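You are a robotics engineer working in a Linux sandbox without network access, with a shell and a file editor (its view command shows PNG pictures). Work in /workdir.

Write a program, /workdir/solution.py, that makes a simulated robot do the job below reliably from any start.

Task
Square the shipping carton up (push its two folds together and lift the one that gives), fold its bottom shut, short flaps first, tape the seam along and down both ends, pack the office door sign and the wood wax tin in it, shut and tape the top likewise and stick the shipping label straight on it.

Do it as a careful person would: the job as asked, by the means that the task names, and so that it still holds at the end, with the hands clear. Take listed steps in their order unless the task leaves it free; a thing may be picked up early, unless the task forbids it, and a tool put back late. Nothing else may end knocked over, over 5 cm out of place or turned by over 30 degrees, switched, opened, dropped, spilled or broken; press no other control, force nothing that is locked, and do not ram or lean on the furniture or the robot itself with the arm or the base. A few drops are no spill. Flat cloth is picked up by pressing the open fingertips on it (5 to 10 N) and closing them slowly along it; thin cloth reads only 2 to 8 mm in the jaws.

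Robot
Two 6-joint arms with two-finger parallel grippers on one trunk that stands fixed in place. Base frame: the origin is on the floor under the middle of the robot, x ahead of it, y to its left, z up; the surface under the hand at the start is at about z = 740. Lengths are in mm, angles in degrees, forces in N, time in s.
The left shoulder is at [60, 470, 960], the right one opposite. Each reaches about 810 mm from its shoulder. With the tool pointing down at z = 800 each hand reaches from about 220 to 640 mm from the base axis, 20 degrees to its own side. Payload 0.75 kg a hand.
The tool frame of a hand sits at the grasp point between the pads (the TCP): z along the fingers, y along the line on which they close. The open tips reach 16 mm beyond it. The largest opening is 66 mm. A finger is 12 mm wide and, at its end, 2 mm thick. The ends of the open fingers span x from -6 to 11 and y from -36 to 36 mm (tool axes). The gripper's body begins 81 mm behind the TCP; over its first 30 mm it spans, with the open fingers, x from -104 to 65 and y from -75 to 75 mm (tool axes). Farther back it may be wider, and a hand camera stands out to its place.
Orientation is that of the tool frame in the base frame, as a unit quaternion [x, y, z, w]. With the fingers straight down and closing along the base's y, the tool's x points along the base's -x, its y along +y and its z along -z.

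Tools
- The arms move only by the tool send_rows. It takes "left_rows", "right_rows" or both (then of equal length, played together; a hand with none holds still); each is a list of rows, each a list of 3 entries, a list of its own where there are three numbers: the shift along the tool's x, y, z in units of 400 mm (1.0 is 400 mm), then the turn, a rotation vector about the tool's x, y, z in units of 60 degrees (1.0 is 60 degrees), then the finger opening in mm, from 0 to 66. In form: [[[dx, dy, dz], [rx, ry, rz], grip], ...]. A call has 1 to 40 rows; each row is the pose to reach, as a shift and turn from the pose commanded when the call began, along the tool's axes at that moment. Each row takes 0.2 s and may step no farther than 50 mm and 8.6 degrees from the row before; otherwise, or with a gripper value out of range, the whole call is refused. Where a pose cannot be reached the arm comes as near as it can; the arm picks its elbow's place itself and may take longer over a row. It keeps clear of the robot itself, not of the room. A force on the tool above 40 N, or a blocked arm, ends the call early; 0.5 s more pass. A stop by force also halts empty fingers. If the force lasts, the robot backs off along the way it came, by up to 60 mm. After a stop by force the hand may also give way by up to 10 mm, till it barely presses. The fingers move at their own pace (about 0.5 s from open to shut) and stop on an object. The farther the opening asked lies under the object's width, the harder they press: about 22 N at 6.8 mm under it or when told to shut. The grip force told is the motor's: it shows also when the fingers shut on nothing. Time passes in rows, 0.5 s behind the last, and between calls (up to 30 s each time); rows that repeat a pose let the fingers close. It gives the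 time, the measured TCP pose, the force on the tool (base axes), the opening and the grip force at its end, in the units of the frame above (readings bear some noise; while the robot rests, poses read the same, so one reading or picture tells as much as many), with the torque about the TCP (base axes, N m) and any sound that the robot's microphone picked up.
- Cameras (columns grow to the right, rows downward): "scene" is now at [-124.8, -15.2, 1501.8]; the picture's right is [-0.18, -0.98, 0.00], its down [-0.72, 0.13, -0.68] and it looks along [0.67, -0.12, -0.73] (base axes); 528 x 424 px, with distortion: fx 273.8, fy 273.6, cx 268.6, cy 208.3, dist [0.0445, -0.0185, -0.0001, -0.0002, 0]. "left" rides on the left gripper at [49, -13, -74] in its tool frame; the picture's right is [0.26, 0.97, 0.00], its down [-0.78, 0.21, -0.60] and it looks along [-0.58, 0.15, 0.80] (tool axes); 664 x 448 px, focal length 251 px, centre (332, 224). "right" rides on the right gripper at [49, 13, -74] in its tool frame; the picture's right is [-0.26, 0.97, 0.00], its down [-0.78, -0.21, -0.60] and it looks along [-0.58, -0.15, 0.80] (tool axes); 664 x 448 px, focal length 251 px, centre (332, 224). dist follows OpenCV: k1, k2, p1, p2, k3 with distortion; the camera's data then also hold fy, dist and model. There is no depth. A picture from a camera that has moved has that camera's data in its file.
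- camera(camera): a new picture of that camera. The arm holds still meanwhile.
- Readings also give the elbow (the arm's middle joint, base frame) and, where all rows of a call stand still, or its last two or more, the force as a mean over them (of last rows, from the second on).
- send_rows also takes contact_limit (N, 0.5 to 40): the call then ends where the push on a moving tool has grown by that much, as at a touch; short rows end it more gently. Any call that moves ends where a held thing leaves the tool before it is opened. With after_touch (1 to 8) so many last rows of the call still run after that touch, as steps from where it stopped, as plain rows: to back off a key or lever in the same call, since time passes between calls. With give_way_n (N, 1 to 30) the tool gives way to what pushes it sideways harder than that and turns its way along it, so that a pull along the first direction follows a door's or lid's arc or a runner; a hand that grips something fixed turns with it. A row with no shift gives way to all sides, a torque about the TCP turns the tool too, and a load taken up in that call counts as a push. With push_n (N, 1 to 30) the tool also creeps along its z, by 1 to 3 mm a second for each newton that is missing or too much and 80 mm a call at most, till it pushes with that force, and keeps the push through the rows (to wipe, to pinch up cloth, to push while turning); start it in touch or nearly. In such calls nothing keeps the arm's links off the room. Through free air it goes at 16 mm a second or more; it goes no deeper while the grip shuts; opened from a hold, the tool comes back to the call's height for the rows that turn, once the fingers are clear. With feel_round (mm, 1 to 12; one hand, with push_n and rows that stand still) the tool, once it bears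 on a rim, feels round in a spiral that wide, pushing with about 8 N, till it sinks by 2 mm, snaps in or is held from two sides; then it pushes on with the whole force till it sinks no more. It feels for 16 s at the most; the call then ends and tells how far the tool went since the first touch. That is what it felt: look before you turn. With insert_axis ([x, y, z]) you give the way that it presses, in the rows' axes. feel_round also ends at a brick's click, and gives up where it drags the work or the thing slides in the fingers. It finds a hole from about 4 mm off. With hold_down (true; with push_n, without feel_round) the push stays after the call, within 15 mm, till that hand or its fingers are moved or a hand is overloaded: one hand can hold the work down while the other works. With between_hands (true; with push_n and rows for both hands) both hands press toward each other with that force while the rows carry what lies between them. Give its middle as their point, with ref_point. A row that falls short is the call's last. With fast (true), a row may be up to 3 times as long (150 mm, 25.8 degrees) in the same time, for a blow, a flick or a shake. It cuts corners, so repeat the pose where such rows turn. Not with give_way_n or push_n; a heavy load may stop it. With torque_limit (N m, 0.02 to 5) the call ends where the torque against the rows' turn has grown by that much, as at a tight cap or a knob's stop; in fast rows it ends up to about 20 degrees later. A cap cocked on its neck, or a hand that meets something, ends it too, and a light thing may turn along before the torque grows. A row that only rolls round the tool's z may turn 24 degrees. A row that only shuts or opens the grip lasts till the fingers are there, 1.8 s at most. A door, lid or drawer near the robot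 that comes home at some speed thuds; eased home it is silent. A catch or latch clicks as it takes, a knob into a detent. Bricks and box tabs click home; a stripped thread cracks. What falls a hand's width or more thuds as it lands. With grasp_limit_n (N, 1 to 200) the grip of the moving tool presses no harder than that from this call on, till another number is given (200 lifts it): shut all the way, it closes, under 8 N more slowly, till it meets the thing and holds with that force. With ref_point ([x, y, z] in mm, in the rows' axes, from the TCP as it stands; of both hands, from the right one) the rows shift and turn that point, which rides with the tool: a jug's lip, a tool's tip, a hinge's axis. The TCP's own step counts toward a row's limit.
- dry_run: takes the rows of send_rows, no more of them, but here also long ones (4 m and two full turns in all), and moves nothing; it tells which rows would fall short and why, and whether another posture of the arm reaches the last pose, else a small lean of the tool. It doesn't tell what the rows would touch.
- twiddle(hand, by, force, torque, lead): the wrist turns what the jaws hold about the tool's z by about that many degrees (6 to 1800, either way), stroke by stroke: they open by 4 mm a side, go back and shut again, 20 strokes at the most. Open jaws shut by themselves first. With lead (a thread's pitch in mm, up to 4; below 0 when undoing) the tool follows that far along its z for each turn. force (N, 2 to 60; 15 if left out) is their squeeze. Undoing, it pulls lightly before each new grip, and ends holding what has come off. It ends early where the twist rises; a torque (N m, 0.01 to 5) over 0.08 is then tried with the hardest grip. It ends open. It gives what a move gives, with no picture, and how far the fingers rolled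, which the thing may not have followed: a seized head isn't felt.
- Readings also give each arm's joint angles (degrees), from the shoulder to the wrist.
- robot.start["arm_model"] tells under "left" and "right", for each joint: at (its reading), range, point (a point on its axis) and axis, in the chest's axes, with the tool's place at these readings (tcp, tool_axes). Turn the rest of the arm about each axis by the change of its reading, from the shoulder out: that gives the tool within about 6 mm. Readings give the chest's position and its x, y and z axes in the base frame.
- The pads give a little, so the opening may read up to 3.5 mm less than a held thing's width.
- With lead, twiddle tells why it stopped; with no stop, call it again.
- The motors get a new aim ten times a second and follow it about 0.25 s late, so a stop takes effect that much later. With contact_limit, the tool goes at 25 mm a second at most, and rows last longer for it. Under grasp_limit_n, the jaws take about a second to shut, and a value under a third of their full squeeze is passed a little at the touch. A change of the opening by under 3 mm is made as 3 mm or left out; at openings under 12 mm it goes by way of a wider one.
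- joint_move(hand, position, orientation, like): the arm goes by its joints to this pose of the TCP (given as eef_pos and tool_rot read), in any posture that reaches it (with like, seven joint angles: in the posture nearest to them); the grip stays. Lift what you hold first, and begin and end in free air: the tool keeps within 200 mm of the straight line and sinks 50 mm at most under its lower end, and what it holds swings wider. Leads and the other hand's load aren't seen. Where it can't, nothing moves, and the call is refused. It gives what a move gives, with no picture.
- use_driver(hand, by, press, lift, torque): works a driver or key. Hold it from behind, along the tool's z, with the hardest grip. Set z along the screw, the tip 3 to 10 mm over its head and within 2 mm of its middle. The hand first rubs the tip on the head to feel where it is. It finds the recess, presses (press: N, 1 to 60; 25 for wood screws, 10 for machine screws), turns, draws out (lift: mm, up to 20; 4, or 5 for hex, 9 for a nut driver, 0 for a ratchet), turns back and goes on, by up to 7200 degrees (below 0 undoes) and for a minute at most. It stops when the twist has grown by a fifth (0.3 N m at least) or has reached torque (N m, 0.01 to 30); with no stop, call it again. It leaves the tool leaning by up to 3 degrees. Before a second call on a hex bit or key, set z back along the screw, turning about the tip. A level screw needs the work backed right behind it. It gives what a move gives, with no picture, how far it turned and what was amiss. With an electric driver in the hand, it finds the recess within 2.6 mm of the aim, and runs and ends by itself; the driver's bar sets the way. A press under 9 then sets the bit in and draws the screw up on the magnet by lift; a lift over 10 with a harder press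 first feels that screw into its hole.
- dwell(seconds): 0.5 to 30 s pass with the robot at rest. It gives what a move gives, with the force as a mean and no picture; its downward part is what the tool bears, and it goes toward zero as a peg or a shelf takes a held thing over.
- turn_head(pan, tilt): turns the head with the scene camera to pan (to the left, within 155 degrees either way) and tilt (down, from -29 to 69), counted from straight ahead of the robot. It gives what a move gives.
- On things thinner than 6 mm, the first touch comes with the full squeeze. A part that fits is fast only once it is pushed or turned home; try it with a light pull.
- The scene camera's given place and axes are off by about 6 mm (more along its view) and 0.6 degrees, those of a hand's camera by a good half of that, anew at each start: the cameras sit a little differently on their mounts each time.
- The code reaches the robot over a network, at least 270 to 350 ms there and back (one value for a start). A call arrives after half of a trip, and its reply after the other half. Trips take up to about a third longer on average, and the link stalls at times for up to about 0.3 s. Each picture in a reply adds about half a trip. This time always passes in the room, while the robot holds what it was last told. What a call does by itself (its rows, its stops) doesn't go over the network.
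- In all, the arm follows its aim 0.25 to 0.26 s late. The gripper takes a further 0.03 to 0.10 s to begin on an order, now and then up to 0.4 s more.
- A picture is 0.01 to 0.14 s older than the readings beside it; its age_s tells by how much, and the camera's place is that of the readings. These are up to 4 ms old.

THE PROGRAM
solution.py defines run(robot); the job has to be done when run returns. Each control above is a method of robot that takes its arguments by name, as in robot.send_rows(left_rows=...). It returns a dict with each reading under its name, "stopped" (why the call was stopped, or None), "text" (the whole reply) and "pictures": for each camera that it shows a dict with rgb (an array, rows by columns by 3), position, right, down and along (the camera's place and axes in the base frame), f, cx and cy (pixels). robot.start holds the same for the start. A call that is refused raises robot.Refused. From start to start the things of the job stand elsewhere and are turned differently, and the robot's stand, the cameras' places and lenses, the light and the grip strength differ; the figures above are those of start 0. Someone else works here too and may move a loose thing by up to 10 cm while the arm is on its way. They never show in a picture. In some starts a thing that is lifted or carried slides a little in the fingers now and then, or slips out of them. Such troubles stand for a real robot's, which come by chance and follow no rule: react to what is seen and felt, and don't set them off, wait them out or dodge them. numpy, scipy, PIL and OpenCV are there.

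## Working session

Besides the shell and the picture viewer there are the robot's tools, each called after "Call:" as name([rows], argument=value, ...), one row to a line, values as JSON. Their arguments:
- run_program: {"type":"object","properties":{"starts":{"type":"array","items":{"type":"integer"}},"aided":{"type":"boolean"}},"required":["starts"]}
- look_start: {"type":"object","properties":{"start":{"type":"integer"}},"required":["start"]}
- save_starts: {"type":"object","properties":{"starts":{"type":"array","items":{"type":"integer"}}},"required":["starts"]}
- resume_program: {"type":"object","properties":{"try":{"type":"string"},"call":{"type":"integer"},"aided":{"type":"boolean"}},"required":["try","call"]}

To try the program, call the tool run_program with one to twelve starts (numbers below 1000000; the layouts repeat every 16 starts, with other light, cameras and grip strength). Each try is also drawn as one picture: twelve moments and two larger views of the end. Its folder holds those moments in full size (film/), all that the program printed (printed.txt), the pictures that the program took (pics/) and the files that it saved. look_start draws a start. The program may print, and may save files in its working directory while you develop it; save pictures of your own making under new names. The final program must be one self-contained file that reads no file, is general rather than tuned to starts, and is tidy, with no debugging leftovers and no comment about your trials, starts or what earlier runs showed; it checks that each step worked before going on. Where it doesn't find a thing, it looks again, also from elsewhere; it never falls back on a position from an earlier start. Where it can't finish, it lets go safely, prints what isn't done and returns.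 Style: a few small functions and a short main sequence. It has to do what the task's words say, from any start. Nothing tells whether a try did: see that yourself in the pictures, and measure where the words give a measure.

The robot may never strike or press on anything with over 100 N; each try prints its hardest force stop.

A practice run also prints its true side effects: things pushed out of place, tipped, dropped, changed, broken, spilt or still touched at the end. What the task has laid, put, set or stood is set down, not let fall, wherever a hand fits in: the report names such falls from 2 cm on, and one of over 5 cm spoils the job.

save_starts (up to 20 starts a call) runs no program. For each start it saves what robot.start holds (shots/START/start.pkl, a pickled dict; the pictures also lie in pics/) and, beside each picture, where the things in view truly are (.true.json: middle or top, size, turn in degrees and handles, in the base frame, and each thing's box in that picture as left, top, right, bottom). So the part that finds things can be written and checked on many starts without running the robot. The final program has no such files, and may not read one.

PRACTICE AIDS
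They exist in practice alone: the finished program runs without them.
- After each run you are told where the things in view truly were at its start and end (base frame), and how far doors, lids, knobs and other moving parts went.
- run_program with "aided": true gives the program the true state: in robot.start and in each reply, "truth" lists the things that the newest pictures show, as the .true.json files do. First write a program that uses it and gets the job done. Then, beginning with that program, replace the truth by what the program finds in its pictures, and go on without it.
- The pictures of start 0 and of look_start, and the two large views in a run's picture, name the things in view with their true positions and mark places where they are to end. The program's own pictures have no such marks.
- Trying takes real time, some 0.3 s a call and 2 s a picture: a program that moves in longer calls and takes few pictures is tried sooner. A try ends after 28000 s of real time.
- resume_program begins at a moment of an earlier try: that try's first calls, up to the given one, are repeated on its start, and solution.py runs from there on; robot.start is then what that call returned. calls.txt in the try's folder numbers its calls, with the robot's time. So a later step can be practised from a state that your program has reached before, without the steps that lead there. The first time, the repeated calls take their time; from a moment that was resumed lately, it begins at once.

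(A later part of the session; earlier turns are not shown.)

```bash
cd /workdir/dev; wc -l core.py motion.py vision.py bench.py job.py dbg.py; cat job.py
```

```text
  189 core.py
  225 motion.py
  301 vision.py
  233 bench.py
  759 job.py
  147 dbg.py
 1854 total


# ---------------------------------------------------------------- the sign and the tin

def grasp_place(bench, thing, place):
    """The thing's place, turned the way the left hand best takes it."""
    away = heading(place.o - SHOULDER['left'])
    if thing is bench.sign:
        return Pose(*place.o[:2], away + wrap(place.yaw - away, 180))
    return max((Pose(*place.o[:2], away + turn) for turn in range(-75, 76, 15)), key=lambda p: min(grasp_ease(p), 10) / 2
               + min(p.gap(bench.obstacles(thing), -15, 15, -45, 45), 15) - abs(p.yaw - away) / 30)


def pick_up(bot, bench, thing):
    def grasp(place, back, z):
        place = grasp_place(bench, thing, place)
        return reaching('left', place(-back, 0, z), grasp_axes(place), 66, 0)

    place = thing.place = grasp_place(bench, thing, bench.close_in(thing, lambda place: grasp(place, 35, 125)))
    thing.axes = rot(Z, -place.yaw) @ grasp(place, 0, 21)[1]
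    bot.move(left=thing.carried(place, 34))
    bot.settle('left')
    bot.move(left=thing.carried(place, 0), step=10)
    thing.take(bot)
    bot.move(left=thing.carried(place, 60), step=15)


def set_down(bot, thing, place):
    bot.move(left=thing.carried(place, 24), step=20)
    bot.settle('left', tolerance=3, tries=1)
    bot.move(left=thing.carried(place, -3), step=6)
    thing.let_go(bot, 66)
    thing.place = place
    bot.move(left=thing.carried(place, 105))


def make_room(bot, bench):
    """Moves the sign and the tin aside, out of the room that the work on the carton takes."""
    for thing in sorted((bench.sign, bench.tin), key=lambda thing: -bench.find(thing).o[1]):
        if thing.outline()[:, 1].min() < 245:
            spot = bench.free_spot(thing)
            pick_up(bot, bench, thing)
            way = np.linspace(thing.place.o, spot.o, 12)
            height = 60 if bench.label.place.gap(way, *bench.label.bounds) > 90 else 120
            bot.move(left=[thing.carried(thing.place, height), thing.carried(spot, height)], step=25)
            set_down(bot, thing, spot)
            check(bench.find(thing).near(spot, 30, 91), 'the %s is not where it was put' % thing.name)


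def pack(bot, bench, thing, side):
    """Sets a thing down in the carton, on that side of its middle line."""
    box = bench.carton((upright, SPREAD))
    place = thing.sight(bench.view, thing.region, 290, thing.turns)
    if (not place or box.gap([place.o], -110, 110, -75, 75) < 0) and bench.holds(thing):
        return
    bench.find(thing)
    pick_up(bot, bench, thing)

    def at(v, z, tilt):
        return box(3, v * side, z), rot(box.u, tilt * side) @ rot(Z, box.yaw) @ thing.axes

    bot.move(left=thing.carried(thing.place, 225))
    bench.hover(left=at(0, 140, 0))
    bot.move(left=at(0, 20, 0))
    bot.settle('left', tolerance=3, tries=2)
    bot.move(left=[at(14, -15, 8), at(31, -45, 16), at(31, -77, 16)], step=7, turn=3)
    check(box.local(bot.left.pose[0])[2] < -58, 'the %s does not go down into the carton' % thing.name)
    thing.let_go(bot, thing.width + 9)
    bot.move(left=[at(24, -35, 16), at(0, 20, 0), at(0, 140, 0)], step=12, turn=4)
    thing.place = None
    check(bench.holds(thing), 'the %s is not in the carton' % thing.name)


# ---------------------------------------------------------------- opening the carton

def opening_axes(flat):
    return {hand: rot(flat.v, 33 * MIRROR[hand]) @ frame(-Z, -flat.u) for hand in HANDS}


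def opening_room(flat, things, edge):
    """The least clearance that opening the carton has where it lies."""
    axes = opening_axes(flat)
    reach = [spare_reach(h, flat(u, -25, z) - TIP * axes[h][:, 2], axes[h])
             for h, u, z in (('left', -128, 0), ('right', 284, 0), ('right', -20, 75))]
    return min(flat.gap(things, -215, 260, -127, 127), flat.gap(things, -260, -128, -90, 80),
               flat.gap(things, 260, 410, -100, 0), min(flat(-215, -127)[0], flat(260, -127)[0]) - PLATE + 15,
               min(flat(-140, -35)[0], flat(290, -35)[0]) - edge - 5, flat(-40)[1] + 175, *reach)


def opening_place(flat, things, edge):
    """A place near the flat carton's own with room to open it."""
    def merit(place):
        sweep = flat.toward(place, .5).gap(things, -110, 260, -127, 127)
        return min(opening_room(place, things, edge), 35) + min(sweep, 0) - norm(place(75) - flat(75)) / 40 \
            - abs(place.yaw - flat.yaw) / 8

    return max((Pose(x, y, yaw) for x in range(310, int(edge) + 140, 10) for y in range(-260, 30, 10)
                for yaw in range(-105, -69, 5)), key=merit)


def drag(bot, bench, goal):
    """Slides the flat carton under the open fingertips. It only turns on the way, so a short way takes a detour."""
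    flat = bench.box
    detour = X * np.clip(2 * abs(goal.yaw - flat.yaw) - norm(goal(75) - flat(75)) / 2, 0, 40)
    places = [flat.toward(goal, t) for t in np.linspace(0, 1, 9)]
    points = [place(75) + detour * (1 - abs(k - 4) / 4) for k, place in enumerate(places)]

    def at(k, z, pull=0):
        force = unit(points[k] - points[k - 1] + Z) * pull
        return reaching('right', points[k] + Z * z, frame(-Z, -places[k].u), 66, force=force)

    bench.hover(right=at(0, 110))
    bot.move(right=at(0, 35), step=15)
    bot.settle('right', tolerance=3, tries=2)
    bot.move(right=at(0, 16), step=10)
    bot.move(right=(None,), hold=7, push_n=19)
    bot.move(right=[at(k, 16, 9) for k in range(1, 9)] + [at(8, 16)], step=12, turn=3, hold=2, push_n=19)
    bot.move(right=[at(8, 30), at(8, 90)], step=15)
    bench.box = goal


def press_down(bot, hand, force, path):
    """Follows a path while the hand bears down with that force."""
    bot.push_on(**{hand: path}, step=5, hold=1, push_n=force, insert_axis=list(bot.arms[hand].sent[1].T @ -Z))


def square_up(bot, bench):
    """Pushes the folds together, lifts the right one and bends the tube past square, since it springs back.

    With its rear finger on the table, the right hand meets the fold between its two layers, where it gives best.
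    """
    flat, right = bench.box, bot.right
    u, axes = flat.u, opening_axes(flat)

    def stop(at, z, lean=0):
        return reaching('left', flat(at, -25, z), rot(flat.v, -lean) @ axes['left'], 0)

    def fold(tip, push=0):
        return reaching('right', tip, axes['right'], 14, force=-u * push)

    def arc(angles, push, radius=150):
        return [fold(hinge + u * (radius * cos(a) - 4) + Z * radius * sin(a), push) for a in angles]

    bench.hover(left=stop(-126, 90), right=fold(flat(282, -25, 90)))
    bot.move(left=stop(-126, 20), right=fold(flat(282, -25, 24)))
    bot.settle(*HANDS, tolerance=2.5, tries=2)
    press_down(bot, 'left', 5, [stop(-126, 2)] * 5 + [stop(-108, 2)])
    press_down(bot, 'right', 3, [fold(flat(282, -25, 6))] * 5 + [fold(flat(264, -25, 6), push) for push in (0, 18)])
    hinge = V(*(right.tip - u * 150)[:2], TABLE + 4)
    bot.push_on(right=arc([12], 17), step=3)
    bot.push_on(right=arc([15], 15) + arc([20], 13) + arc([25], 10), step=6)
    bot.push_on(left=stop(-110, 5, 12), right=arc((35, 45, 55, 65), 6), step=8)
    bot.push_on(right=arc((75, 82, 89), 2, 148), step=6)
    press_down(bot, 'right', 12, [(None,)] * 6)
    bot.push_on(left=[stop(-130, 14, 12), stop(-180, 70, 12), stop(-310, 230, 12)], step=12)
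    bot.push_on(right=arc(range(93, 130, 3), 2, 147), step=8, hold=8)
    bot.push_on(right=arc(range(120, 84, -5), 0), step=10)
    bot.push_on(right=(right.aim[0] - right.aim[1][:, 2] * 40, None, 24), step=6)
    bot.push_on(right=(right.aim[0] + Z * 60,))


def stand_up(bot, bench):
    """Pinches the upper long flap at the near end and lets the carton hang from it, that end up."""
    shift, rise = 75 * cos(bench.state[0]), 75 * sin(bench.state[0])
    tube, goal = Pose(*bench.box(shift)[:2], bench.box.yaw), bench.site

    def path(flip, spin):
        def at(t, up=0, back=0, grip=0):
            axes = rot(Z, tube.yaw + spin * t) @ rot(X, -90 * min(1, t / .65))
            centre = tube.toward(goal, t)(0, 0, np.interp(t, (0, .2, .55, .8, 1), (rise + 2, 150, 172, 150, 140)))
            p = centre + axes @ (V(shift, -50, rise) + rot(X, -np.interp(t, (0, .1), (8, 15))) @ V(0, -66, 0))
            z = axes @ rot(X, -np.interp(t, (0, .2), (25, 15))) @ Y
            return p + Z * up - z * back, frame(z, np.cross(axes[:, 0], z) * flip), grip

        return [at(0, 70, 70, 60), at(0, -4, 50, 60), at(0, -4, 0, 60), at(0, 4)] + [at(t / 15) for t in range(1, 16)]

    turn = wrap(goal.yaw - tube.yaw, 180)
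    ways = [(hand, path(flip, turn + more)) for hand in HANDS for flip in (1, -1) for more in (0, -180, 180)]
    ways.sort(key=lambda option: -ease(*option))
    hand, way = next((option for option in ways[:4] if bot.can_follow(*option)), ways[0])
    arm = bot.arms[hand]
    bench.hover(**{hand: way[0]})
    bot.move(**{hand: way[1]})
    bot.settle(hand, tolerance=3, tries=2)
    bot.move(**{hand: way[2]}, step=12)
    bot.move(**{hand: way[3]}, hold=3)
    check(arm.width > 1.5, 'the flap was missed')
    bot.move(**{hand: way[4:]}, step=20, turn=5)
    p, R = arm.aim
    plumb = rot(np.cross(R[:, 2], -Z), 12) @ R
    bot.move(**{hand: (p - Z * (14 - arm.miss()[2]) + (R - plumb)[:, 2] * 66, plumb)}, step=4, turn=2)
    bot.grip(**{hand: 40})
    bot.rise(hand, 70)
    bench.box = goal


def erect(bot, bench):
    """Opens the flat carton and stands it on its top flaps."""
    for patience in range(8):
        flat = bench.carton(*LYING, *ERECT)
        if bench.shape is inverted:
            return
        if bench.state[0] > 30:
            stand_up(bot, bench)
            continue
        things = bench.obstacles()
        goal, room = opening_place(flat, things, bench.edge), opening_room(flat, things, bench.edge)
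        if room < min(15, opening_room(goal, things, bench.edge) - 14) - 5 * patience:
            drag(bot, bench, goal)
        else:
            square_up(bot, bench)
    raise Trouble('the carton does not stand up')


# ---------------------------------------------------------------- moving the carton

def carry(bot, bench, goal, bends=()):
    """Takes the open carton to the goal by its short flaps, and there shears it through these angles."""
    box, shear, goal = bench.box, bench.state[0], goal.at(bench.box.o[2])

    def at(hand, flip, place, angle, z, grip=0):
        wall = bearing(place.yaw + angle) * MIRROR[hand]
        return reaching(hand, place(111 * MIRROR[hand], 0, z) - wall * 45, frame(-Z, np.cross(wall, Z) * flip), grip, 0)

    lifted = [(box.toward(goal, t), shear + (90 - shear) * t, 60) for t in (0, .25, .5, .75, 1)]
    lifted += [(goal, angle, 57) for angle in bends]
    flips = {h: max((1, -1), key=lambda flip: ease(h, [at(h, flip, *s) for s in lifted])) for h in HANDS}

    def both(*station):
        return {h: at(h, flips[h], *station) for h in HANDS}

    bench.hover(**both(box, shear, 120, 56))
    bot.move(**both(box, shear, 46, 56))
    bot.settle(*HANDS, tolerance=4, tries=1)
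    bot.grip(left=0, right=0, hold=3)
    check(min(bot.left.width, bot.right.width) > 1.5, 'a short flap was missed')
    bot.move(**together(*[both(*station) for station in lifted]), step=10, turn=4)
    bot.move(**both(goal, 90, 42), step=5)
    bot.grip(left=40, right=40)
    bot.move(**both(goal, 90, 125, 40))
    bench.box = goal


def swivel(bot, bench, goal):
    """Slides and turns the standing carton on the table, with the open fingers astride two opposite corners."""
    def at(place, gap):
        out = bearing(place.yaw - 45)
        return {h: reaching(h, place(114 * m, -79 * m) + out * m * (gap - 28),
                            frame(-out * m * cos(72) - Z * sin(72), np.cross(out, Z) * m), 66) for h, m in MIRROR.items()}

    start = bench.box.raised(-72 if bench.shape is inverted and bench.state[1] > 75 else -12)
    goal = goal.at(start.o[2])
    bench.hover(**at(start.raised(140), 45))
    bot.move(**at(start.raised(5), 30))
    bot.settle(*HANDS, tolerance=4, tries=2)
    bot.move(**together(*[at(start.toward(goal, t / 6), -1) for t in range(7)]), step=8, turn=3)
    bot.move(**together(at(goal, 35), at(goal.raised(140), 55)), step=15)
    bench.box = goal


def bring(bot, bench, goal, shape, *states):
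    """Gets the standing carton, in one of these states, square and to the goal. Gives the middle of its top."""
    for tolerance in 22, 25, 30, 35:
        box = bench.carton(*[(shape, state) for state in states])
        square, tube = bench.state[0] > 80, shape is inverted and max(bench.state[2::2]) < 30
        if square and box.near(goal, tolerance, 13 if tube else tolerance / 3):
            return box
        if tube:
            carry(bot, bench, goal, () if square else [*range(100, 161, 10), *[160] * 12, *range(150, 89, -10)])
        else:
            swivel(bot, bench, goal)
    raise Trouble('the carton does not stand square in its place')


def make_square(bot, bench):
    bring(bot, bench, bench.site.turned(8), inverted, SKEW, OPEN)


def clamp(place, roll, lean, gap, squeeze=0):
    """Both hands' poses with the open fingertips at the carton's end walls, rolled about its length."""
    poses = {}
    for hand in HANDS:
        out, y = place.u * MIRROR[hand], rot(place.u, roll) @ place.v * MIRROR[hand]
        z, tip = -out * cos(lean) - Z * sin(lean), place.o + out * (114 + gap)
        R = frame(z - y * (y @ z), y)
        poses[hand] = *loaded(hand, tip - TIP * R[:, 2], R, (-out * squeeze, tip)), 66
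    return poses


def roll_over(bot, bench, goal):
    """Takes the carton between both hands and sets it on its taped bottom. The tips only hold square to a wall."""
    start, high, goal = bench.box.raised(-70), goal.at(TABLE + 175), goal.at(TABLE + 70)
    bench.hover(**clamp(start.raised(90), -25, 20, 60))
    bot.move(**clamp(start.raised(8), -25, 7, 20))
    bot.settle(*HANDS, tolerance=3, tries=2)
    bot.move(**together(clamp(start, -25, 7, 0), clamp(start, -25, 7, 0, 11)), step=6, hold=1)
    bot.move(**together(clamp(start.raised(40), -25, 7, 0, 11), clamp(high, -25, 7, 0, 11)), step=15, turn=4)
    bot.move(**together(*[clamp(high, roll, 7, 0, 11) for roll in range(-15, 156, 10)]), turn=5)
    bot.move(**clamp(goal.raised(25), 155, 7, 0, 11), step=15)
    bot.move(**clamp(goal.raised(-14), 155, 7, 0, 11), step=4)
    bot.move(**together(clamp(goal, 155, 7, 0), clamp(goal.raised(8), 155, 7, 25)), step=8)
    bot.move(**clamp(goal.raised(180), 155, 30, 70))


def turn_over(bot, bench):
    """Sets the carton on its taped bottom. Either way up it has the same outline, so the tape tells."""
    x = max(320, bench.edge + 70)
    goal = Pose(x, max(.7 * x - 275, bench.gun.outline()[:, 1].max() + 320), -90)
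    bench.carton((inverted, SHUT))
    if bench.taped() > .5:
        bring(bot, bench, goal, inverted, SHUT)
        roll_over(bot, bench, goal)
        bench.box = goal
        bench.carton((inverted, SHUT))
< truncated lines 323-406 >
...settle(*HANDS, tolerance=5)
    folding = (-20, 2), (0, 4), (20, 6), (40, 6), (60, 6), (80, 4), (102, 1)
    bot.move(**together(*[at(angle, push=push) for angle, push in folding]), step=7, hold=2)
    check(all(norm(box.local(arm.tip)[1:]) < 52 for arm in bot.arms.values()), 'a long flap does not go down')
    R = leaning(box, 'left', 38)
    bot.move(left=[reaching('left', box(-42, 20, 6), R), reaching('left', box(-55, 0, 6), R, 44)], step=6, hold=1)
    bot.settle('left', tolerance=3, tries=2)
    bot.move(left=reaching('left', box(-55, 0, -3), R, force=-Z * 14), step=6)
    bot.move(right=reaching('right', box(90, -30, 120), leaning(box, 'right', 38)))
    bot.rest('right')


# ---------------------------------------------------------------- the tape gun

ROLLER = V(141.5, -50.5, 0)


def gun_grip(x):
    """The tool's axes and point in the gun's frame, from the gun's pitch, three shifts, twist and roll in the jaws."""
    return turn_by((x[5], 0, x[4])).T @ rot(Y, -x[0]) @ frame(-Z, -Y), V(x[1], x[3] - 17, x[2])


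def gun_pose(origin, axes, grip):
    """The tool's pose that puts the held gun's frame there."""
    R, p = gun_grip(grip)
    return origin + axes @ p, axes @ R


def sight_grip(bot, bench):
    """Sees how the gun lies in the jaws, since it droops and may slide."""
    p, R = bot.right.pose

    def held(parts):
        return lambda x: [p + (part - gun_grip(x)[1]) @ gun_grip(x)[0] @ R.T for part in parts]

    grip, _ = bot.view('right').fit('red', held(GUN_RED), bench.grip, (12, 8, 8, 1.5, 5, 2), (60, 40, 25, 12, 6, 3))
    bench.grip, count = bot.view('scene').fit('gun', held(GUN_BODY), grip, (3, 3, 3, 3, 2, 2), (5, 3, 2, 2))
    check(count > 20, 'the tape gun is not to be seen in the hand')


def take_gun(bot, bench):
    """Takes the gun by its handle. The wrist can't follow a gun that points straight away, so the hand may go askew."""
    def at(place, z, pitch=33, twist=0):
        return *gun_pose(place(0, 0, 29 + z), rot(Z, place.yaw), (pitch, -43.4, -6, 0, twist, 0)), 60

    def comfort(place, *how):
        return min(ease('right', [at(place, z, *how) for z in range(0, 160, 20)]), 6)

    def best(merit):
        return max((0, 4, -4, 8, -8, 12, -12), key=merit)

    def over(place, z):
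        return at(place, z, 33, best(lambda twist: comfort(place, 33, twist)))

    gun = bench.gun
    bench.find(gun, bot.view('scene'))
    place = bench.close_in(gun, lambda place: over(place, 110))
    bot.move(right=over(place, 38))
    bot.settle('right')
    bot.move(right=over(place, 0), step=10)
    gun.take(bot)
    gun.home = gun.home or place.turned(best(lambda turn: comfort(place.turned(turn), 50)))
    bench.grip = V(40, -43.4, -2, 0, 0, 0)
    bot.move(right=[over(place, 60)[:2], over(place, 280)[:2]], step=15)


def return_gun(bot, bench):
    def at(z):
        return gun_pose(bench.gun.home(0, 0, 29 + z), rot(Z, bench.gun.home.yaw), bench.grip)

    bot.fly(right=at(280))
    bot.move(right=at(90), step=20)
    sight_grip(bot, bench)
    bot.move(right=at(30), step=10)
    bot.settle('right', tolerance=4, tries=2)
    press_down(bot, 'right', 4, [at(14)] * 9)
    bench.gun.let_go(bot, 60)
    bench.gun.place = bench.gun.home
    bot.rise('right', 130)


def tidy_gun(bot, bench):
    """Puts the gun back in its place, if it has come to lie elsewhere."""
    if not bench.find(bench.gun).near(bench.gun.home, 30, 12):
        take_gun(bot, bench)
        return_gun(bot, bench)
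        check(bench.find(bench.gun).near(bench.gun.home, 30, 12), 'the tape gun is out of place')


class Taper:
    """Leads the gun's roller along the carton's seam."""

    def __init__(self, bot, bench):
        self.bot, self.bench, self.bias, self.slope = bot, bench, np.zeros(3), None

    def pose(self, u, z, slope, along=0, up=0):
        """The tool's pose with the roller at (u, z), pushing with (along, up), and the gun rising at that slope."""
        box = self.bench.box
        x, y = box.u * cos(slope) - Z * sin(slope), box.u * sin(slope) + Z * cos(slope)
        axes, roller = np.column_stack([x, y, np.cross(x, y)]), box(u, 0, z)
        p, R = gun_pose(roller - axes @ ROLLER, axes, self.bench.grip)
        p, R = loaded('right', p, R, (box.u * along + Z * up, roller), (Z * 5, p + (roller - p) * .42))
        return p + box(*self.bias) - box.o, R

    def roller(self):
        (p, R), (axes, point) = self.bot.right.pose, gun_grip(self.bench.grip)
        return self.bench.box.local(p + R @ axes.T @ (ROLLER - point))

    def go(self, u, z, slope, *push, fix=(0, .7, 0), step=6, turn=3, hold=0):
        """Moves on, and takes that share of the roller's miss out of the later moves."""
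        self.slope = slope
        self.bot.push_on(right=self.pose(u, z, slope, *push), step=step, turn=turn, hold=hold)
        check(self.bench.gun.still_held(self.bot), 'the tape gun has slipped from the hand')
        self.bias -= (self.roller() - V(u, 0, z)) * V(*fix)
        return self.roller()

    def leave(self):
        """Draws the gun off the carton from wherever it has got to, which tears the tape."""
        u, _, z = self.roller()
        if self.slope and self.slope < 40:
            way = (-150, z, 28), (-175, z + 10, 40), (-170, 10, 55), (-120, 70, 70)
        else:
            way = (u + 35 * np.sign(u), z + 20, self.slope or 100), (np.clip(u + 35, -120, 150), 90, 80)
        self.bot.push_on(right=[self.pose(*station) for station in way], step=15)


def hold_aside(bot, box):
    """Moves the left hand off the seam, to hold the carton down by the far flap."""
    R, p = frame(-Z + bearing(box.yaw - 65), -bearing(box.yaw + 25)), bot.left.pose[0]
    bot.move(left=[(p + Z * 40,), (p + Z * 60 - box.u * 40 + box.v * 100,)], step=20)
    bot.fly(left=reaching('left', box(0, 62, 50), R, 0))
    bot.move(left=reaching('left', box(0, 54, 14), R))
    bot.settle('left', tolerance=3, tries=1)
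    bot.move(left=reaching('left', box(0, 54, -3), R, force=-Z * 14), step=6)


def lay_tape(bot, bench, gun):
    """Rolls the tape up the far end wall, along the seam and down the near end wall, and tears it off there.

    The gun twists in the jaws under load, so the edges are found by touch: the roller springs on where a face ends.
    """
    bot.fly(right=gun.pose(185, 60, 100))
    sight_grip(bot, bench)
    gun.go(155, -38, 135, fix=(.5, .8, .8), step=20, turn=6)
    bot.heard = ''
    gun.go(122, -38, 135, -7, fix=(0, .7, .5), hold=1)
    gun.go(122, -20, 131, -7)
    wall = gun.go(122, 0, 126, -7)[0]
    check('rip' in bot.heard, 'the tape does not take')
    for z in range(12, 45, 8):
        if gun.go(122, z, 126, -7)[0] < wall - 12:
            break
    gun.bias, top = gun.bias * V(1, 1, 0) + V(wall - 112, 0, 0), 6
    for u, slope in (80, 108), (40, 80):
        top = gun.go(u, top, slope, 0, -5)[2]
    hold_aside(bot, bench.box)
    for u, slope in (0, 75), (-45, 68), (-80, 56), (-105, 43):
        top = gun.go(u, top, slope, 0, -5)[2]
    for u in range(-118, -160, -10):
        low = gun.go(u, top, 42, 0, -5)[2]
        if low < top - 10:
            break
    gun.go(u, low - 4, 35)
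    for z in np.linspace(low - 6, -55, 3):
        gun.go(-124, z, 29, 7)


def tape_shut(bot, bench, shape):
    """Folds the long flaps of the carton's upper end shut and tapes them."""
    bring(bot, bench, bench.taping_site.turned(-4), shape, FOLDED, AJAR, SHUT)
    if bench.taped() == 1:
        return
    shut_long_flaps(bot, bench)
    bench.carton((shape, SHUT), clear=False)
    check(bench.lies_shut(), 'the long flaps are not shut')
    check(bench.box.near(bench.taping_site, 35, 12), 'the carton has slid out of the reach of the gun')
    take_gun(bot, bench)
    gun = Taper(bot, bench)
    try:
        lay_tape(bot, bench, gun)
    finally:
        gun.leave()
    bot.rise('left', 120)
    return_gun(bot, bench)
    bench.carton((shape, SHUT))
    check(bench.taped() == 1, 'the tape does not cover the seam')


# ---------------------------------------------------------------- the label

def label_grasp(label, style, back=0, up=0, pitch=20):
    """The left hand's pose at a label's near end: the fingers nearly level, askew by the style's angle, either way up."""
    askew, flip = style
    way = bearing(label.yaw + askew)
    return reaching('left', label(-43, -.47 * askew, up) - way * back, rot(label.v, pitch) @ frame(way, Z * flip))[:2]


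def take_label(bot, bench, spot):
    """Pinches the end of the label that stands out from the feeder, and peels the label off."""
    def merit(style):
        poses = [label_grasp(place, style, *how) for place in (label.place.at(FEEDER), spot) for how in ((45, 90), (0, 0))]
        return min(ease('left', poses), 12) - abs(style[0]) / 10

    def at(place, *how):
        return label_grasp(place.at(FEEDER), label.style, *how)

    label = bench.label
    bench.find(label)
    label.style = max(((askew, flip) for askew in range(-45, 46, 15) for flip in (-1, 1)), key=merit)
    place = bench.close_in(label, lambda place: (*at(place, 45, 90), 30))
    bot.move(left=at(place, 40))
    bot.settle('left')
    bot.move(left=at(place), step=8)
    bot.settle('left', tries=2)
    bot.grip(left=0, hold=3)
    label.held = True
    bot.move(left=[at(place, back, up) for back, up in ((0, 15), (5, 40), (30, 90), (30, 150))], step=6)


def label_twist(bot, bench, spot):
    """Sees the label hang from the fingers, and tells how far it has turned in them."""
    x, y, z = bot.left.tip
    seen, count = bot.view('scene').fit('paper', label_shape(z + 2, 30, (5, 94)), V(x, y, spot.yaw), (15, 15, 20), (8, 6, 4, 3, 2))
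    bench.label.held = count > 6
    check(bench.label.held, 'the label is not in the hand')
    return seen[2] - spot.yaw if abs(seen[2] - spot.yaw) > 4 else 0


def return_label(bot, bench):
    def at(*how):
        return label_grasp(bench.label.place.at(FEEDER), bench.label.style, *how)

    bot.fly(left=at(0, 130))
    bot.move(left=at(0, 4), step=8)
    bench.label.let_go(bot, 20)
    bot.move(left=[at(45, 4), at(60, 130)], step=8)


def press_label(bot, place, stations):
    """Presses the label on at these stations along it, and stays on the last."""
    def at(u, z, push=0):
        return reaching('right', place(u, 0, z), leaning(place, 'right', 10), 0, force=-Z * push)

    bot.fly(right=at(stations[0], 80))
    bot.move(right=at(stations[0], 26))
    bot.move(right=[pose for u in stations for pose in [at(u, 26)] + [at(u, 0, 5)] * 2 + [at(u, 26)]][:-1], step=8)


def lay_label(bot, bench):
    """Lays the label's far end on the carton, and holds it there while the left hand draws its finger off the glue."""
    label = bench.label
    box = bench.box if label.held else bring(bot, bench, bench.taping_site, upright, SHUT)
    spot, twist = Pose(*box(0, 33)[:2], box.yaw, box.o[2]), 0
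    if not label.held:
        take_label(bot, bench, spot)

    def held(up, pitch, back=0):
        sag = 100 - np.sqrt(100 ** 2 - min(up, 60) ** 2)
        p, R = label_grasp(Pose(*spot(sag)[:2], spot.yaw, spot.o[2]), label.style, back, up, pitch)
        return p, rot(Z, -twist) @ R

    bench.hover(left=held(130, 15))
    bot.move(left=held(75, 15))
    bot.settle('left', tolerance=3)
    twist = label_twist(bot, bench, spot)
    bot.move(left=held(75, 15))
    label.held = False
    bot.move(left=[held(45, 15), held(25, 20), held(0, 26)], step=6)
    press_label(bot, spot, (45, 20, 0))
    bot.grip(left=12)
    bot.move(left=[held(5, 26, 35), held(70, 26, 90)], step=6)
    bot.rise('right', 100)


def stick_label(bot, bench):
    bench.carton((upright, SHUT))
    if not bench.labelled():
        lay_label(bot, bench)
        bench.carton((upright, SHUT))
    place = bench.labelled()
    check(place, 'the label is not on the carton')
    press_label(bot, place, (48, 0, -25, -48))
    bot.rise('right', 100)
    bench.carton((upright, SHUT))
    place = bench.labelled()
    check(place and place.near(bench.box, 70, 5), 'the label is not straight on the carton')


# ---------------------------------------------------------------- the job

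TRIES = 4


def back_off(bot, bench, hand):
    """Lets go of the carton, and takes the hand up and out of the work."""
    arm = bot.arms[hand]
    if not any(thing.hand == hand and thing.still_held(bot) for thing in bench.things):
        bot.push_on(**{hand: (None, None, max(arm.grip, 30))}, hold=2)
    p, R = arm.pose
    out = p - R[:, 2] * 30 + Z * 20
    bot.push_on(**{hand: [(p + Z * 10, R), (out,), reaching(hand, V(*out[:2], max(out[2], 1030)), R, ahead=0)]}, step=15)


def withdraw(bot, bench, for_good):
    """Gets both hands clear, and sets down what they hold. The label stays in the hand for another try."""
    try:
        for hand in HANDS:
            back_off(bot, bench, hand)
        if bench.gun.held:
            return_gun(bot, bench)
        if bench.label.held and for_good:
            return_label(bot, bench)
        for thing in bench.sign, bench.tin:
            if thing.held:
                bot.fly(left=thing.carried(thing.place, 260))
                set_down(bot, thing, thing.place)
        bot.rest()
    except Trouble as trouble:
        print('On the way out:', trouble)


def persist(bot, bench, step, *args):
    """Tries a step a few times, each time from a fresh look. True if it worked."""
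    for attempt in range(1, TRIES + 1):
        try:
            step(bot, bench, *args)
            return True
        except Trouble as trouble:
            print('Trouble:', trouble)
            withdraw(bot, bench, attempt == TRIES)
    return False


def plan(bench):
    return [('calibrate the arms and cameras', calibrate),
            ('find the things', survey),
            ('make room', make_room),
            ('open the carton', erect),
            ('square it up', make_square),
            ('spread its long bottom flaps', spread_flaps, inverted),
            ('fold the first short bottom flap', fold_short_flap, inverted, 'right'),
            ('fold the second short bottom flap', fold_short_flap, inverted, 'left'),
            ('shut and tape the bottom', tape_shut, inverted),
            ('put the tape gun back', tidy_gun),
            ('turn the carton over', turn_over),
            ('spread its long top flaps', spread_flaps, upright),
            ('pack the door sign', pack, bench.sign, 1),
            ('pack the wax tin', pack, bench.tin, -1),
            ('fold the first short top flap', fold_short_flap, upright, 'right'),
            ('fold the second short top flap', fold_short_flap, upright, 'left'),
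            ('shut and tape the top', tape_shut, upright),
            ('put the tape gun back again', tidy_gun),
            ('stick the label on', stick_label)]


def run(robot):
    bot = Bot(robot)
    bench = Bench(bot)
    steps = plan(bench)
    while steps and persist(bot, bench, *steps[0][1:]):
        steps.pop(0)
    print('Not done: ' + ', '.join(step[0] for step in steps) if steps else 'Done.')
```

```bash
cd /workdir/dev; sed -n 320,410p job.py; cat motion.py
```

```text
def leaning(box, hand, lean):
    """Tool axes that lean back along the carton toward the hand's side, closing across it as far as the wrist rolls."""
    way = bearing(-38 if hand == 'left' and -62 < box.yaw < -38 else box.yaw) * MIRROR[hand]
    return frame(-Z * cos(lean) - way * sin(lean), np.cross(Z, way))


def spread_flaps(bot, bench, shape):
    """Bends the long flaps outward with the backs of the fingers, so that a hand fits in between."""
    box = bench.carton((shape, OPEN), (shape, SPREAD))

    def at(v, z, push=0):
        return {h: reaching(h, box(0, -v * m, z), rot(box.u, 15 * m) @ leaning(box, h, 25), 0,
                            force=-(box.v * m + Z * .3) * push) for h, m in MIRROR.items()}

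    bench.hover(**at(55, 135))
    bot.move(**at(48, 48))
    bot.settle(*HANDS, tolerance=4, tries=1)
    bot.move(**together(at(60, 46, 4), at(88, 44, 7)), step=6, hold=8)
    bot.move(**together(at(55, 50), at(55, 170)), step=15)


def fold_short_flap(bot, bench, shape, hand):
    """Folds the short flap on the hand's side, the right one first, far past level, since it springs back.

    The open tube easily goes out of square. So the first flap is pushed with a finger's pad, which doesn't slip, while
    the other hand holds the opposite flap. The second one is pushed near the long flap that the other hand holds.
    """
    if hand == 'right':
        box = bring(bot, bench, bench.site, shape, SKEW, SPREAD, HALF)
        other, grasp, axes = 'left', box(-111, 0, 44), frame(-Z, box.u)
        lane, astride = 0, (44, -90)
    else:
        box = bring(bot, bench, bench.site, shape, HALF, FOLDED)
        other, grasp, axes = 'right', box(70, -85, 44), rot(box.u, 10) @ leaning(box, 'right', 20)
        lane, astride = -45, (0, 0)
    out = MIRROR[hand]

    def hold(height, grip):
        return reaching(other, grasp - axes[:, 2] * height, axes, grip, 0)

    def at(u, z, lean=0, push=0, opening=0, roll=0):
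        tip, R = box(u * out, np.interp(z, (12, 48), (0, lane)), z - 8), leaning(box, hand, lean) @ rot(Z, roll)
        return reaching(hand, tip + R[:, 1] * opening / 2, R, opening, force=-box.u * out * push)

    arc = [at(112 - radius * sin(a) + 7 * cos(a), radius * cos(a) + 4 * sin(a), 13, push, *astride)
           for a, radius, push in ((0, 58, 3), (18, 58, 6), (35, 58, 6), (52, 56, 4), (70, 52, 2), (90, 48, 0))]
    bench.hover(**{hand: at(135, 130, 13, 0, *astride), other: hold(85, 48)})
    bot.move(**{hand: at(135, 60, 13, 0, *astride), other: hold(0, 48)})
    bot.settle(*HANDS, tolerance=4, tries=2)
    bot.grip(**{other: 0}, hold=3)
    check(bot.arms[other].width > 1.5, 'a flap was missed')
    bot.move(**{hand: arc + [at(68, 2, 3, 0, astride[0]), at(68, 2, 3)]}, step=8)
    bot.move(**{hand: [at(72, -10), at(76, -32), at(83, -48, -3, -4)]}, step=8)
    bot.call('dwell', seconds=9)
    depth = -box.local(bot.arms[hand].tip)[2]
    P_('   depth', depth)
    bot.move(**{hand: [at(78, -30), at(80, 5), at(80, 60), at(100, 140, 12)]}, step=20)
    bot.grip(**{other: 40})
    bot.move(**{other: hold(100, 40)})
    check(depth > 38, 'the short flap does not go down')
    bench.carton((shape, HALF), (shape, FOLDED))
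    check(bench.lies_folded(hand), 'the short flap has sprung back')


def shut_long_flaps(bot, bench):
    """Folds both long flaps down at once and leaves the left hand pressing on both, astride the seam."""
    box = bench.box

    def at(angle, radius=58, push=0):
        v, z = 75 - radius * sin(angle) + 6 * cos(angle), radius * cos(angle) + 5 * sin(angle)
        lean, apart = np.interp(v, (20, 35, 65), (42, 35, 25)) + max(z - 55, 0) / 4, np.interp(v, (20, 35, 70), (12, 0, -12))
        inward, down = push * cos(min(angle, 90)) + FRICTION * (push > 0), push * sin(min(angle, 90))
        return {h: reaching(h, box(apart * m, -v * m, z - 4), leaning(box, h, lean), 0, force=box.v * m * inward - Z * down)
                for h, m in MIRROR.items()}

    bench.hover(**at(-20, 135))
    bot.move(**together(at(-35, 105), at(-46, 70)))
    bot.settle(*HANDS, tolerance=5)
    folding = (-20, 2), (0, 4), (20, 6), (40, 6), (60, 6), (80, 4), (102, 1)
    bot.move(**together(*[at(angle, push=push) for angle, push in folding]), step=7, hold=2)
    check(all(norm(box.local(arm.tip)[1:]) < 52 for arm in bot.arms.values()), 'a long flap does not go down')
    R = leaning(box, 'left', 38)
    bot.move(left=[reaching('left', box(-42, 20, 6), R), reaching('left', box(-55, 0, 6), R, 44)], step=6, hold=1)
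    bot.settle('left', tolerance=3, tries=2)
    bot.move(left=reaching('left', box(-55, 0, -3), R, force=-Z * 14), step=6)
    bot.move(right=reaching('right', box(90, -30, 120), leaning(box, 'right', 38)))
    bot.rest('right')


# ---------------------------------------------------------------- the tape gun


# ---------------------------------------------------------------- motion

REST = {'left': (V(240, 430, 1070), rot(Y, -20) @ frame(-Z, Y)), 'right': (V(230, -490, 1070), rot(Y, -20) @ frame(-Z, Y))}


class Arm:
    """One arm. Poses are true ones: the calibrated errors are taken out on the way to the motors."""

    def __init__(self, hand, reading):
        self.hand = hand
        self.offsets, self.base, self.trim = np.zeros(6), np.zeros(3), np.zeros(6)
        self.read(reading)
        self.adopt(self.raw)
        self.lost = True
        self.grip = float(np.clip(self.width, 0, 66))

    def read(self, reading):
        def get(name):
            return reading[self.hand + '_' + name]

        self.raw = V(*get('eef_pos')), Rotation.from_quat(get('tool_rot')).as_matrix()
        self.q = np.delete(V(*get('joint angles')), 2)
        self.force, self.width = V(*get('force')), get('width')

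    @property
    def pose(self):
        p, R = forward(self.hand, self.q + self.offsets)
        return p + self.base, R

    @property
    def tip(self):
        p, R = self.pose
        return p + TIP * R[:, 2]

    def shifted(self, p, R, sign):
        """The pose with the joint offsets added or taken off. The wrist's fades out where its way is uncertain."""
        q = inverse(self.hand, p, R, 1 if self.q[4] > 0 else -1)
        return forward(self.hand, q + sign * self.offsets * V(1, 1, 1, 1, min(1, abs(q[4]) / 15), 1))

    def command(self, p, R):
        return self.shifted(p + self.trim[:3] - self.base, turn_by(self.trim[3:]) @ R, -1)

    def adopt(self, sent):
        """Takes note of a commanded pose that the robot has set by itself."""
        p, R = self.shifted(*sent, 1)
        self.sent, self.aim = sent, (p + self.base - self.trim[:3], turn_by(-self.trim[3:]) @ R)

    def miss(self):
        p, R = self.pose
        return np.r_[self.aim[0] - p, turn_of(self.aim[1] @ R.T)]

    def arc(self, p, R, grip=None):
        """Waypoints of a move on which the tool's point goes straight, and its axes turn as the joints find easiest."""
        q0, q1 = inverse(self.hand, *self.aim, 1), inverse(self.hand, p, R, 1)
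        steps = np.linspace(0, 1, int(np.abs(q1 - q0).max() / 6) + 2)[1:]
        bowed = [forward(self.hand, q0 + (q1 - q0) * t) for t in steps]
        straight = [(self.aim[0] + (p - self.aim[0]) * t, axes) for t, (_, axes) in zip(steps, bowed)]
        if ease(self.hand, [self.aim] + straight) < min(5, ease(self.hand, [self.aim]) - 2, ease(self.hand, [(p, R)]) - 2):
            straight = [(V(*b[:2], max(b[2], s[2])), axes) for (b, axes), (s, _) in zip(bowed, straight)]
        return [(*pose, grip) for pose in straight]


def between(a, b, t):
    return a[0] + (b[0] - a[0]) * t, a[1] @ turn_by(turn_of(a[1].T @ b[1]) * t)


def paced(start, poses):
    """The start and the poses, none of them farther from the one before than a row may step."""
    path = [start]
    for pose in poses:
        steps = max(norm(pose[0] - path[-1][0]) / 49, norm(turn_of(path[-1][1].T @ pose[1])) / 7.8)
        path.append(pose if steps < 1 else between(path[-1], pose, 1 / steps))
    return path


def row(base, pose, grip):
    return [list(base[1].T @ (pose[0] - base[0]) / 400), list(turn_of(base[1].T @ pose[1]) / 60), float(grip)]


def together(*stations):
    return {hand: [station[hand] for station in stations] for hand in HANDS}


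class Bot:
    def __init__(self, robot):
        self.robot, self.heard = robot, ''
        self.arms = {hand: Arm(hand, robot.start) for hand in HANDS}
        self.left, self.right = self.arms.values()
        self.errors = {'scene': np.zeros(6), 'left': np.zeros(15), 'right': np.zeros(15)}
        self.gains = {}

    def call(self, name, **args):
        try:
            reply = getattr(self.robot, name)(**args)
        except self.robot.Refused as refusal:
            raise Trouble(str(refusal)) from None
        if 'left_eef_pos' in reply:
            for arm in self.arms.values():
                arm.read(reply)
        if reply.get('stopped'):
            for arm in self.arms.values():
                if arm.hand + '_rows' not in args:
                    arm.adopt(arm.raw)
                arm.lost = True
        self.heard += reply['text'].partition('heard:')[2].partition('\n')[0]
        return reply

    def view(self, name):
        picture = self.call('camera', camera=name)['pictures'][name]
        view = View(picture, name, self.arms[name].q if name in HANDS else None, self.errors[name], self.gains.get(name))
        self.gains[name] = view.gains
        return view

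    def correct(self, errors):
        self.errors = errors
        for hand, arm in self.arms.items():
            arm.offsets, arm.base = errors[hand][6:12], errors[hand][12:]
            arm.adopt(arm.sent)

    def sample(self, paths, step, turn):
        """Cuts waypoints (place[, axes[, opening]]; None keeps one) into rows that the hands play together."""
        now = {h: (*self.arms[h].aim, self.arms[h].grip) for h in paths}
        dense = {h: [] for h in paths}
        for k in range(max(map(len, paths.values()))):
            goal = {}
            for h, path in paths.items():
                given = (*path[min(k, len(path) - 1)], None, None)
                goal[h] = tuple(old if new is None else new for old, new in zip(now[h], given))
            n = max(max(norm(goal[h][0] - now[h][0]) / step, norm(turn_of(now[h][1].T @ goal[h][1])) / turn)
                    for h in paths)
            n = max(1, int(np.ceil(n)))
            for h in paths:
                dense[h] += [(*between(now[h], goal[h], i / n), goal[h][2]) for i in range(1, n + 1)]
            now = goal
        return dense

    def play(self, dense, options):
        """Sends one call's rows, and tells why it was stopped, if it was."""
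        sent = {h: paced(self.arms[h].sent, [self.arms[h].command(p, R) for p, R, _ in d]) for h, d in dense.items()}
        rows = {h + '_rows': [row(s[0], pose, w[2]) for pose, w in zip(s[1:], dense[h])] for h, s in sent.items()}
        reply = self.call('send_rows', **rows, **options)
        stopped = reply['stopped'] or 'a pose is out of reach' * ('out of reach' in reply['text'])
        for h, s in sent.items():
            arm = self.arms[h]
            arm.grip, arm.lost = dense[h][-1][2], arm.lost or bool(stopped) or 'push_n' in options
            if 'as far along' in stopped:
                k = int(stopped.split('row ')[1].split()[0])
                line = s[k][0] - s[k - 1][0]
                arm.adopt(between(s[k - 1], s[k], (arm.raw[0] - s[k - 1][0]) @ line / max(line @ line, 1e-6)))
            elif stopped:
                arm.adopt(arm.raw)
            else:
                arm.sent, arm.aim = s[-1], dense[h][-1][:2]
        return stopped

    def push_on(self, step=30, turn=6.5, hold=0, **args):
        """Moves the named hands through their waypoints till something stops them, and tells what did."""
        paths = {h: args.pop(h) for h in HANDS if h in args}
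        dense = self.sample({h: p if isinstance(p, list) else [p] for h, p in paths.items()}, step, turn)
        dense = {h: d + d[-1:] * hold for h, d in dense.items()}
        stopped = ''
        while not stopped and next(iter(dense.values())):
            n = min(40, len(next(iter(dense.values()))))
            for h, d in dense.items():
                n = min([n] + [k for k in range(1, n) if norm(turn_of(self.arms[h].aim[1].T @ d[k][1])) > 100])
            stopped = self.play({h: d[:n] for h, d in dense.items()}, args)
            dense = {h: d[n:] for h, d in dense.items()}
        return stopped

    def move(self, **args):
        stopped = self.push_on(**args)
        check(not stopped, stopped)

    def can_follow(self, hand, path):
        """Whether the arm can fly to these waypoints and go through them without meeting the robot's body."""
        arm = self.arms[hand]
        rows = [row(arm.sent, arm.command(p, R), arm.grip) for p, R, *_ in (arm.arc(*path[0])[::2] + path)[-40:]]
        return 'short by' not in self.call('dry_run', **{hand + '_rows': rows})['text']

    def grip(self, hold=2, **openings):
        self.move(hold=hold, **{h: (None, None, opening) for h, opening in openings.items()})

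    def rise(self, hand, by):
        p, R = self.arms[hand].aim
        self.move(**{hand: reaching(hand, p + Z * by, R, ahead=0)})

    def fly(self, **goals):
        """Moves through free air."""
        for h in goals:
            if self.arms[h].lost or self.arms[h].q[4] < 0:
                self.resync(h)
            self.arms[h].trim = np.zeros(6)
            self.arms[h].adopt(self.arms[h].sent)
        self.move(step=38, **{h: self.arms[h].arc(*goal) for h, goal in goals.items()})

    def rest(self, *hands):
        away = [h for h in hands or HANDS if self.arms[h].lost or norm(self.arms[h].aim[0] - REST[h][0]) > 1]
        if away:
            self.fly(**{h: REST[h] for h in away})

    def settle(self, *hands, tolerance=1.5, tries=3):
        """Takes out the sag and lag of the soft joints."""
        most = V(9, 9, 9, 3, 3, 3)
        for _ in range(tries):
            off = [h for h in hands if norm(self.arms[h].miss() * V(1, 1, 1, 1.5, 1.5, 1.5)) > tolerance]
            if not off:
                return
            for h in off:
                self.arms[h].trim += np.clip(self.arms[h].miss() * V(1, 1, 1, .7, .7, .7), -most, most)
            self.move(**{h: self.arms[h].aim for h in off})

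    def resync(self, hand):
        """Makes the commanded pose a known one again, with the wrist bent down."""
        arm = self.arms[hand]
        q = np.clip(inverse(hand, *arm.raw, 1), LOW + 1, HIGH - 1)
        p, R = forward(hand, q)
        try:
            self.call('joint_move', hand=hand, position=list(p), like=list(np.insert(q, 2, 0)),
                      orientation=list(Rotation.from_matrix(R).as_quat()))
        except Trouble:
            return
        arm.trim, arm.lost = np.zeros(6), False
        arm.adopt((p, R))
```

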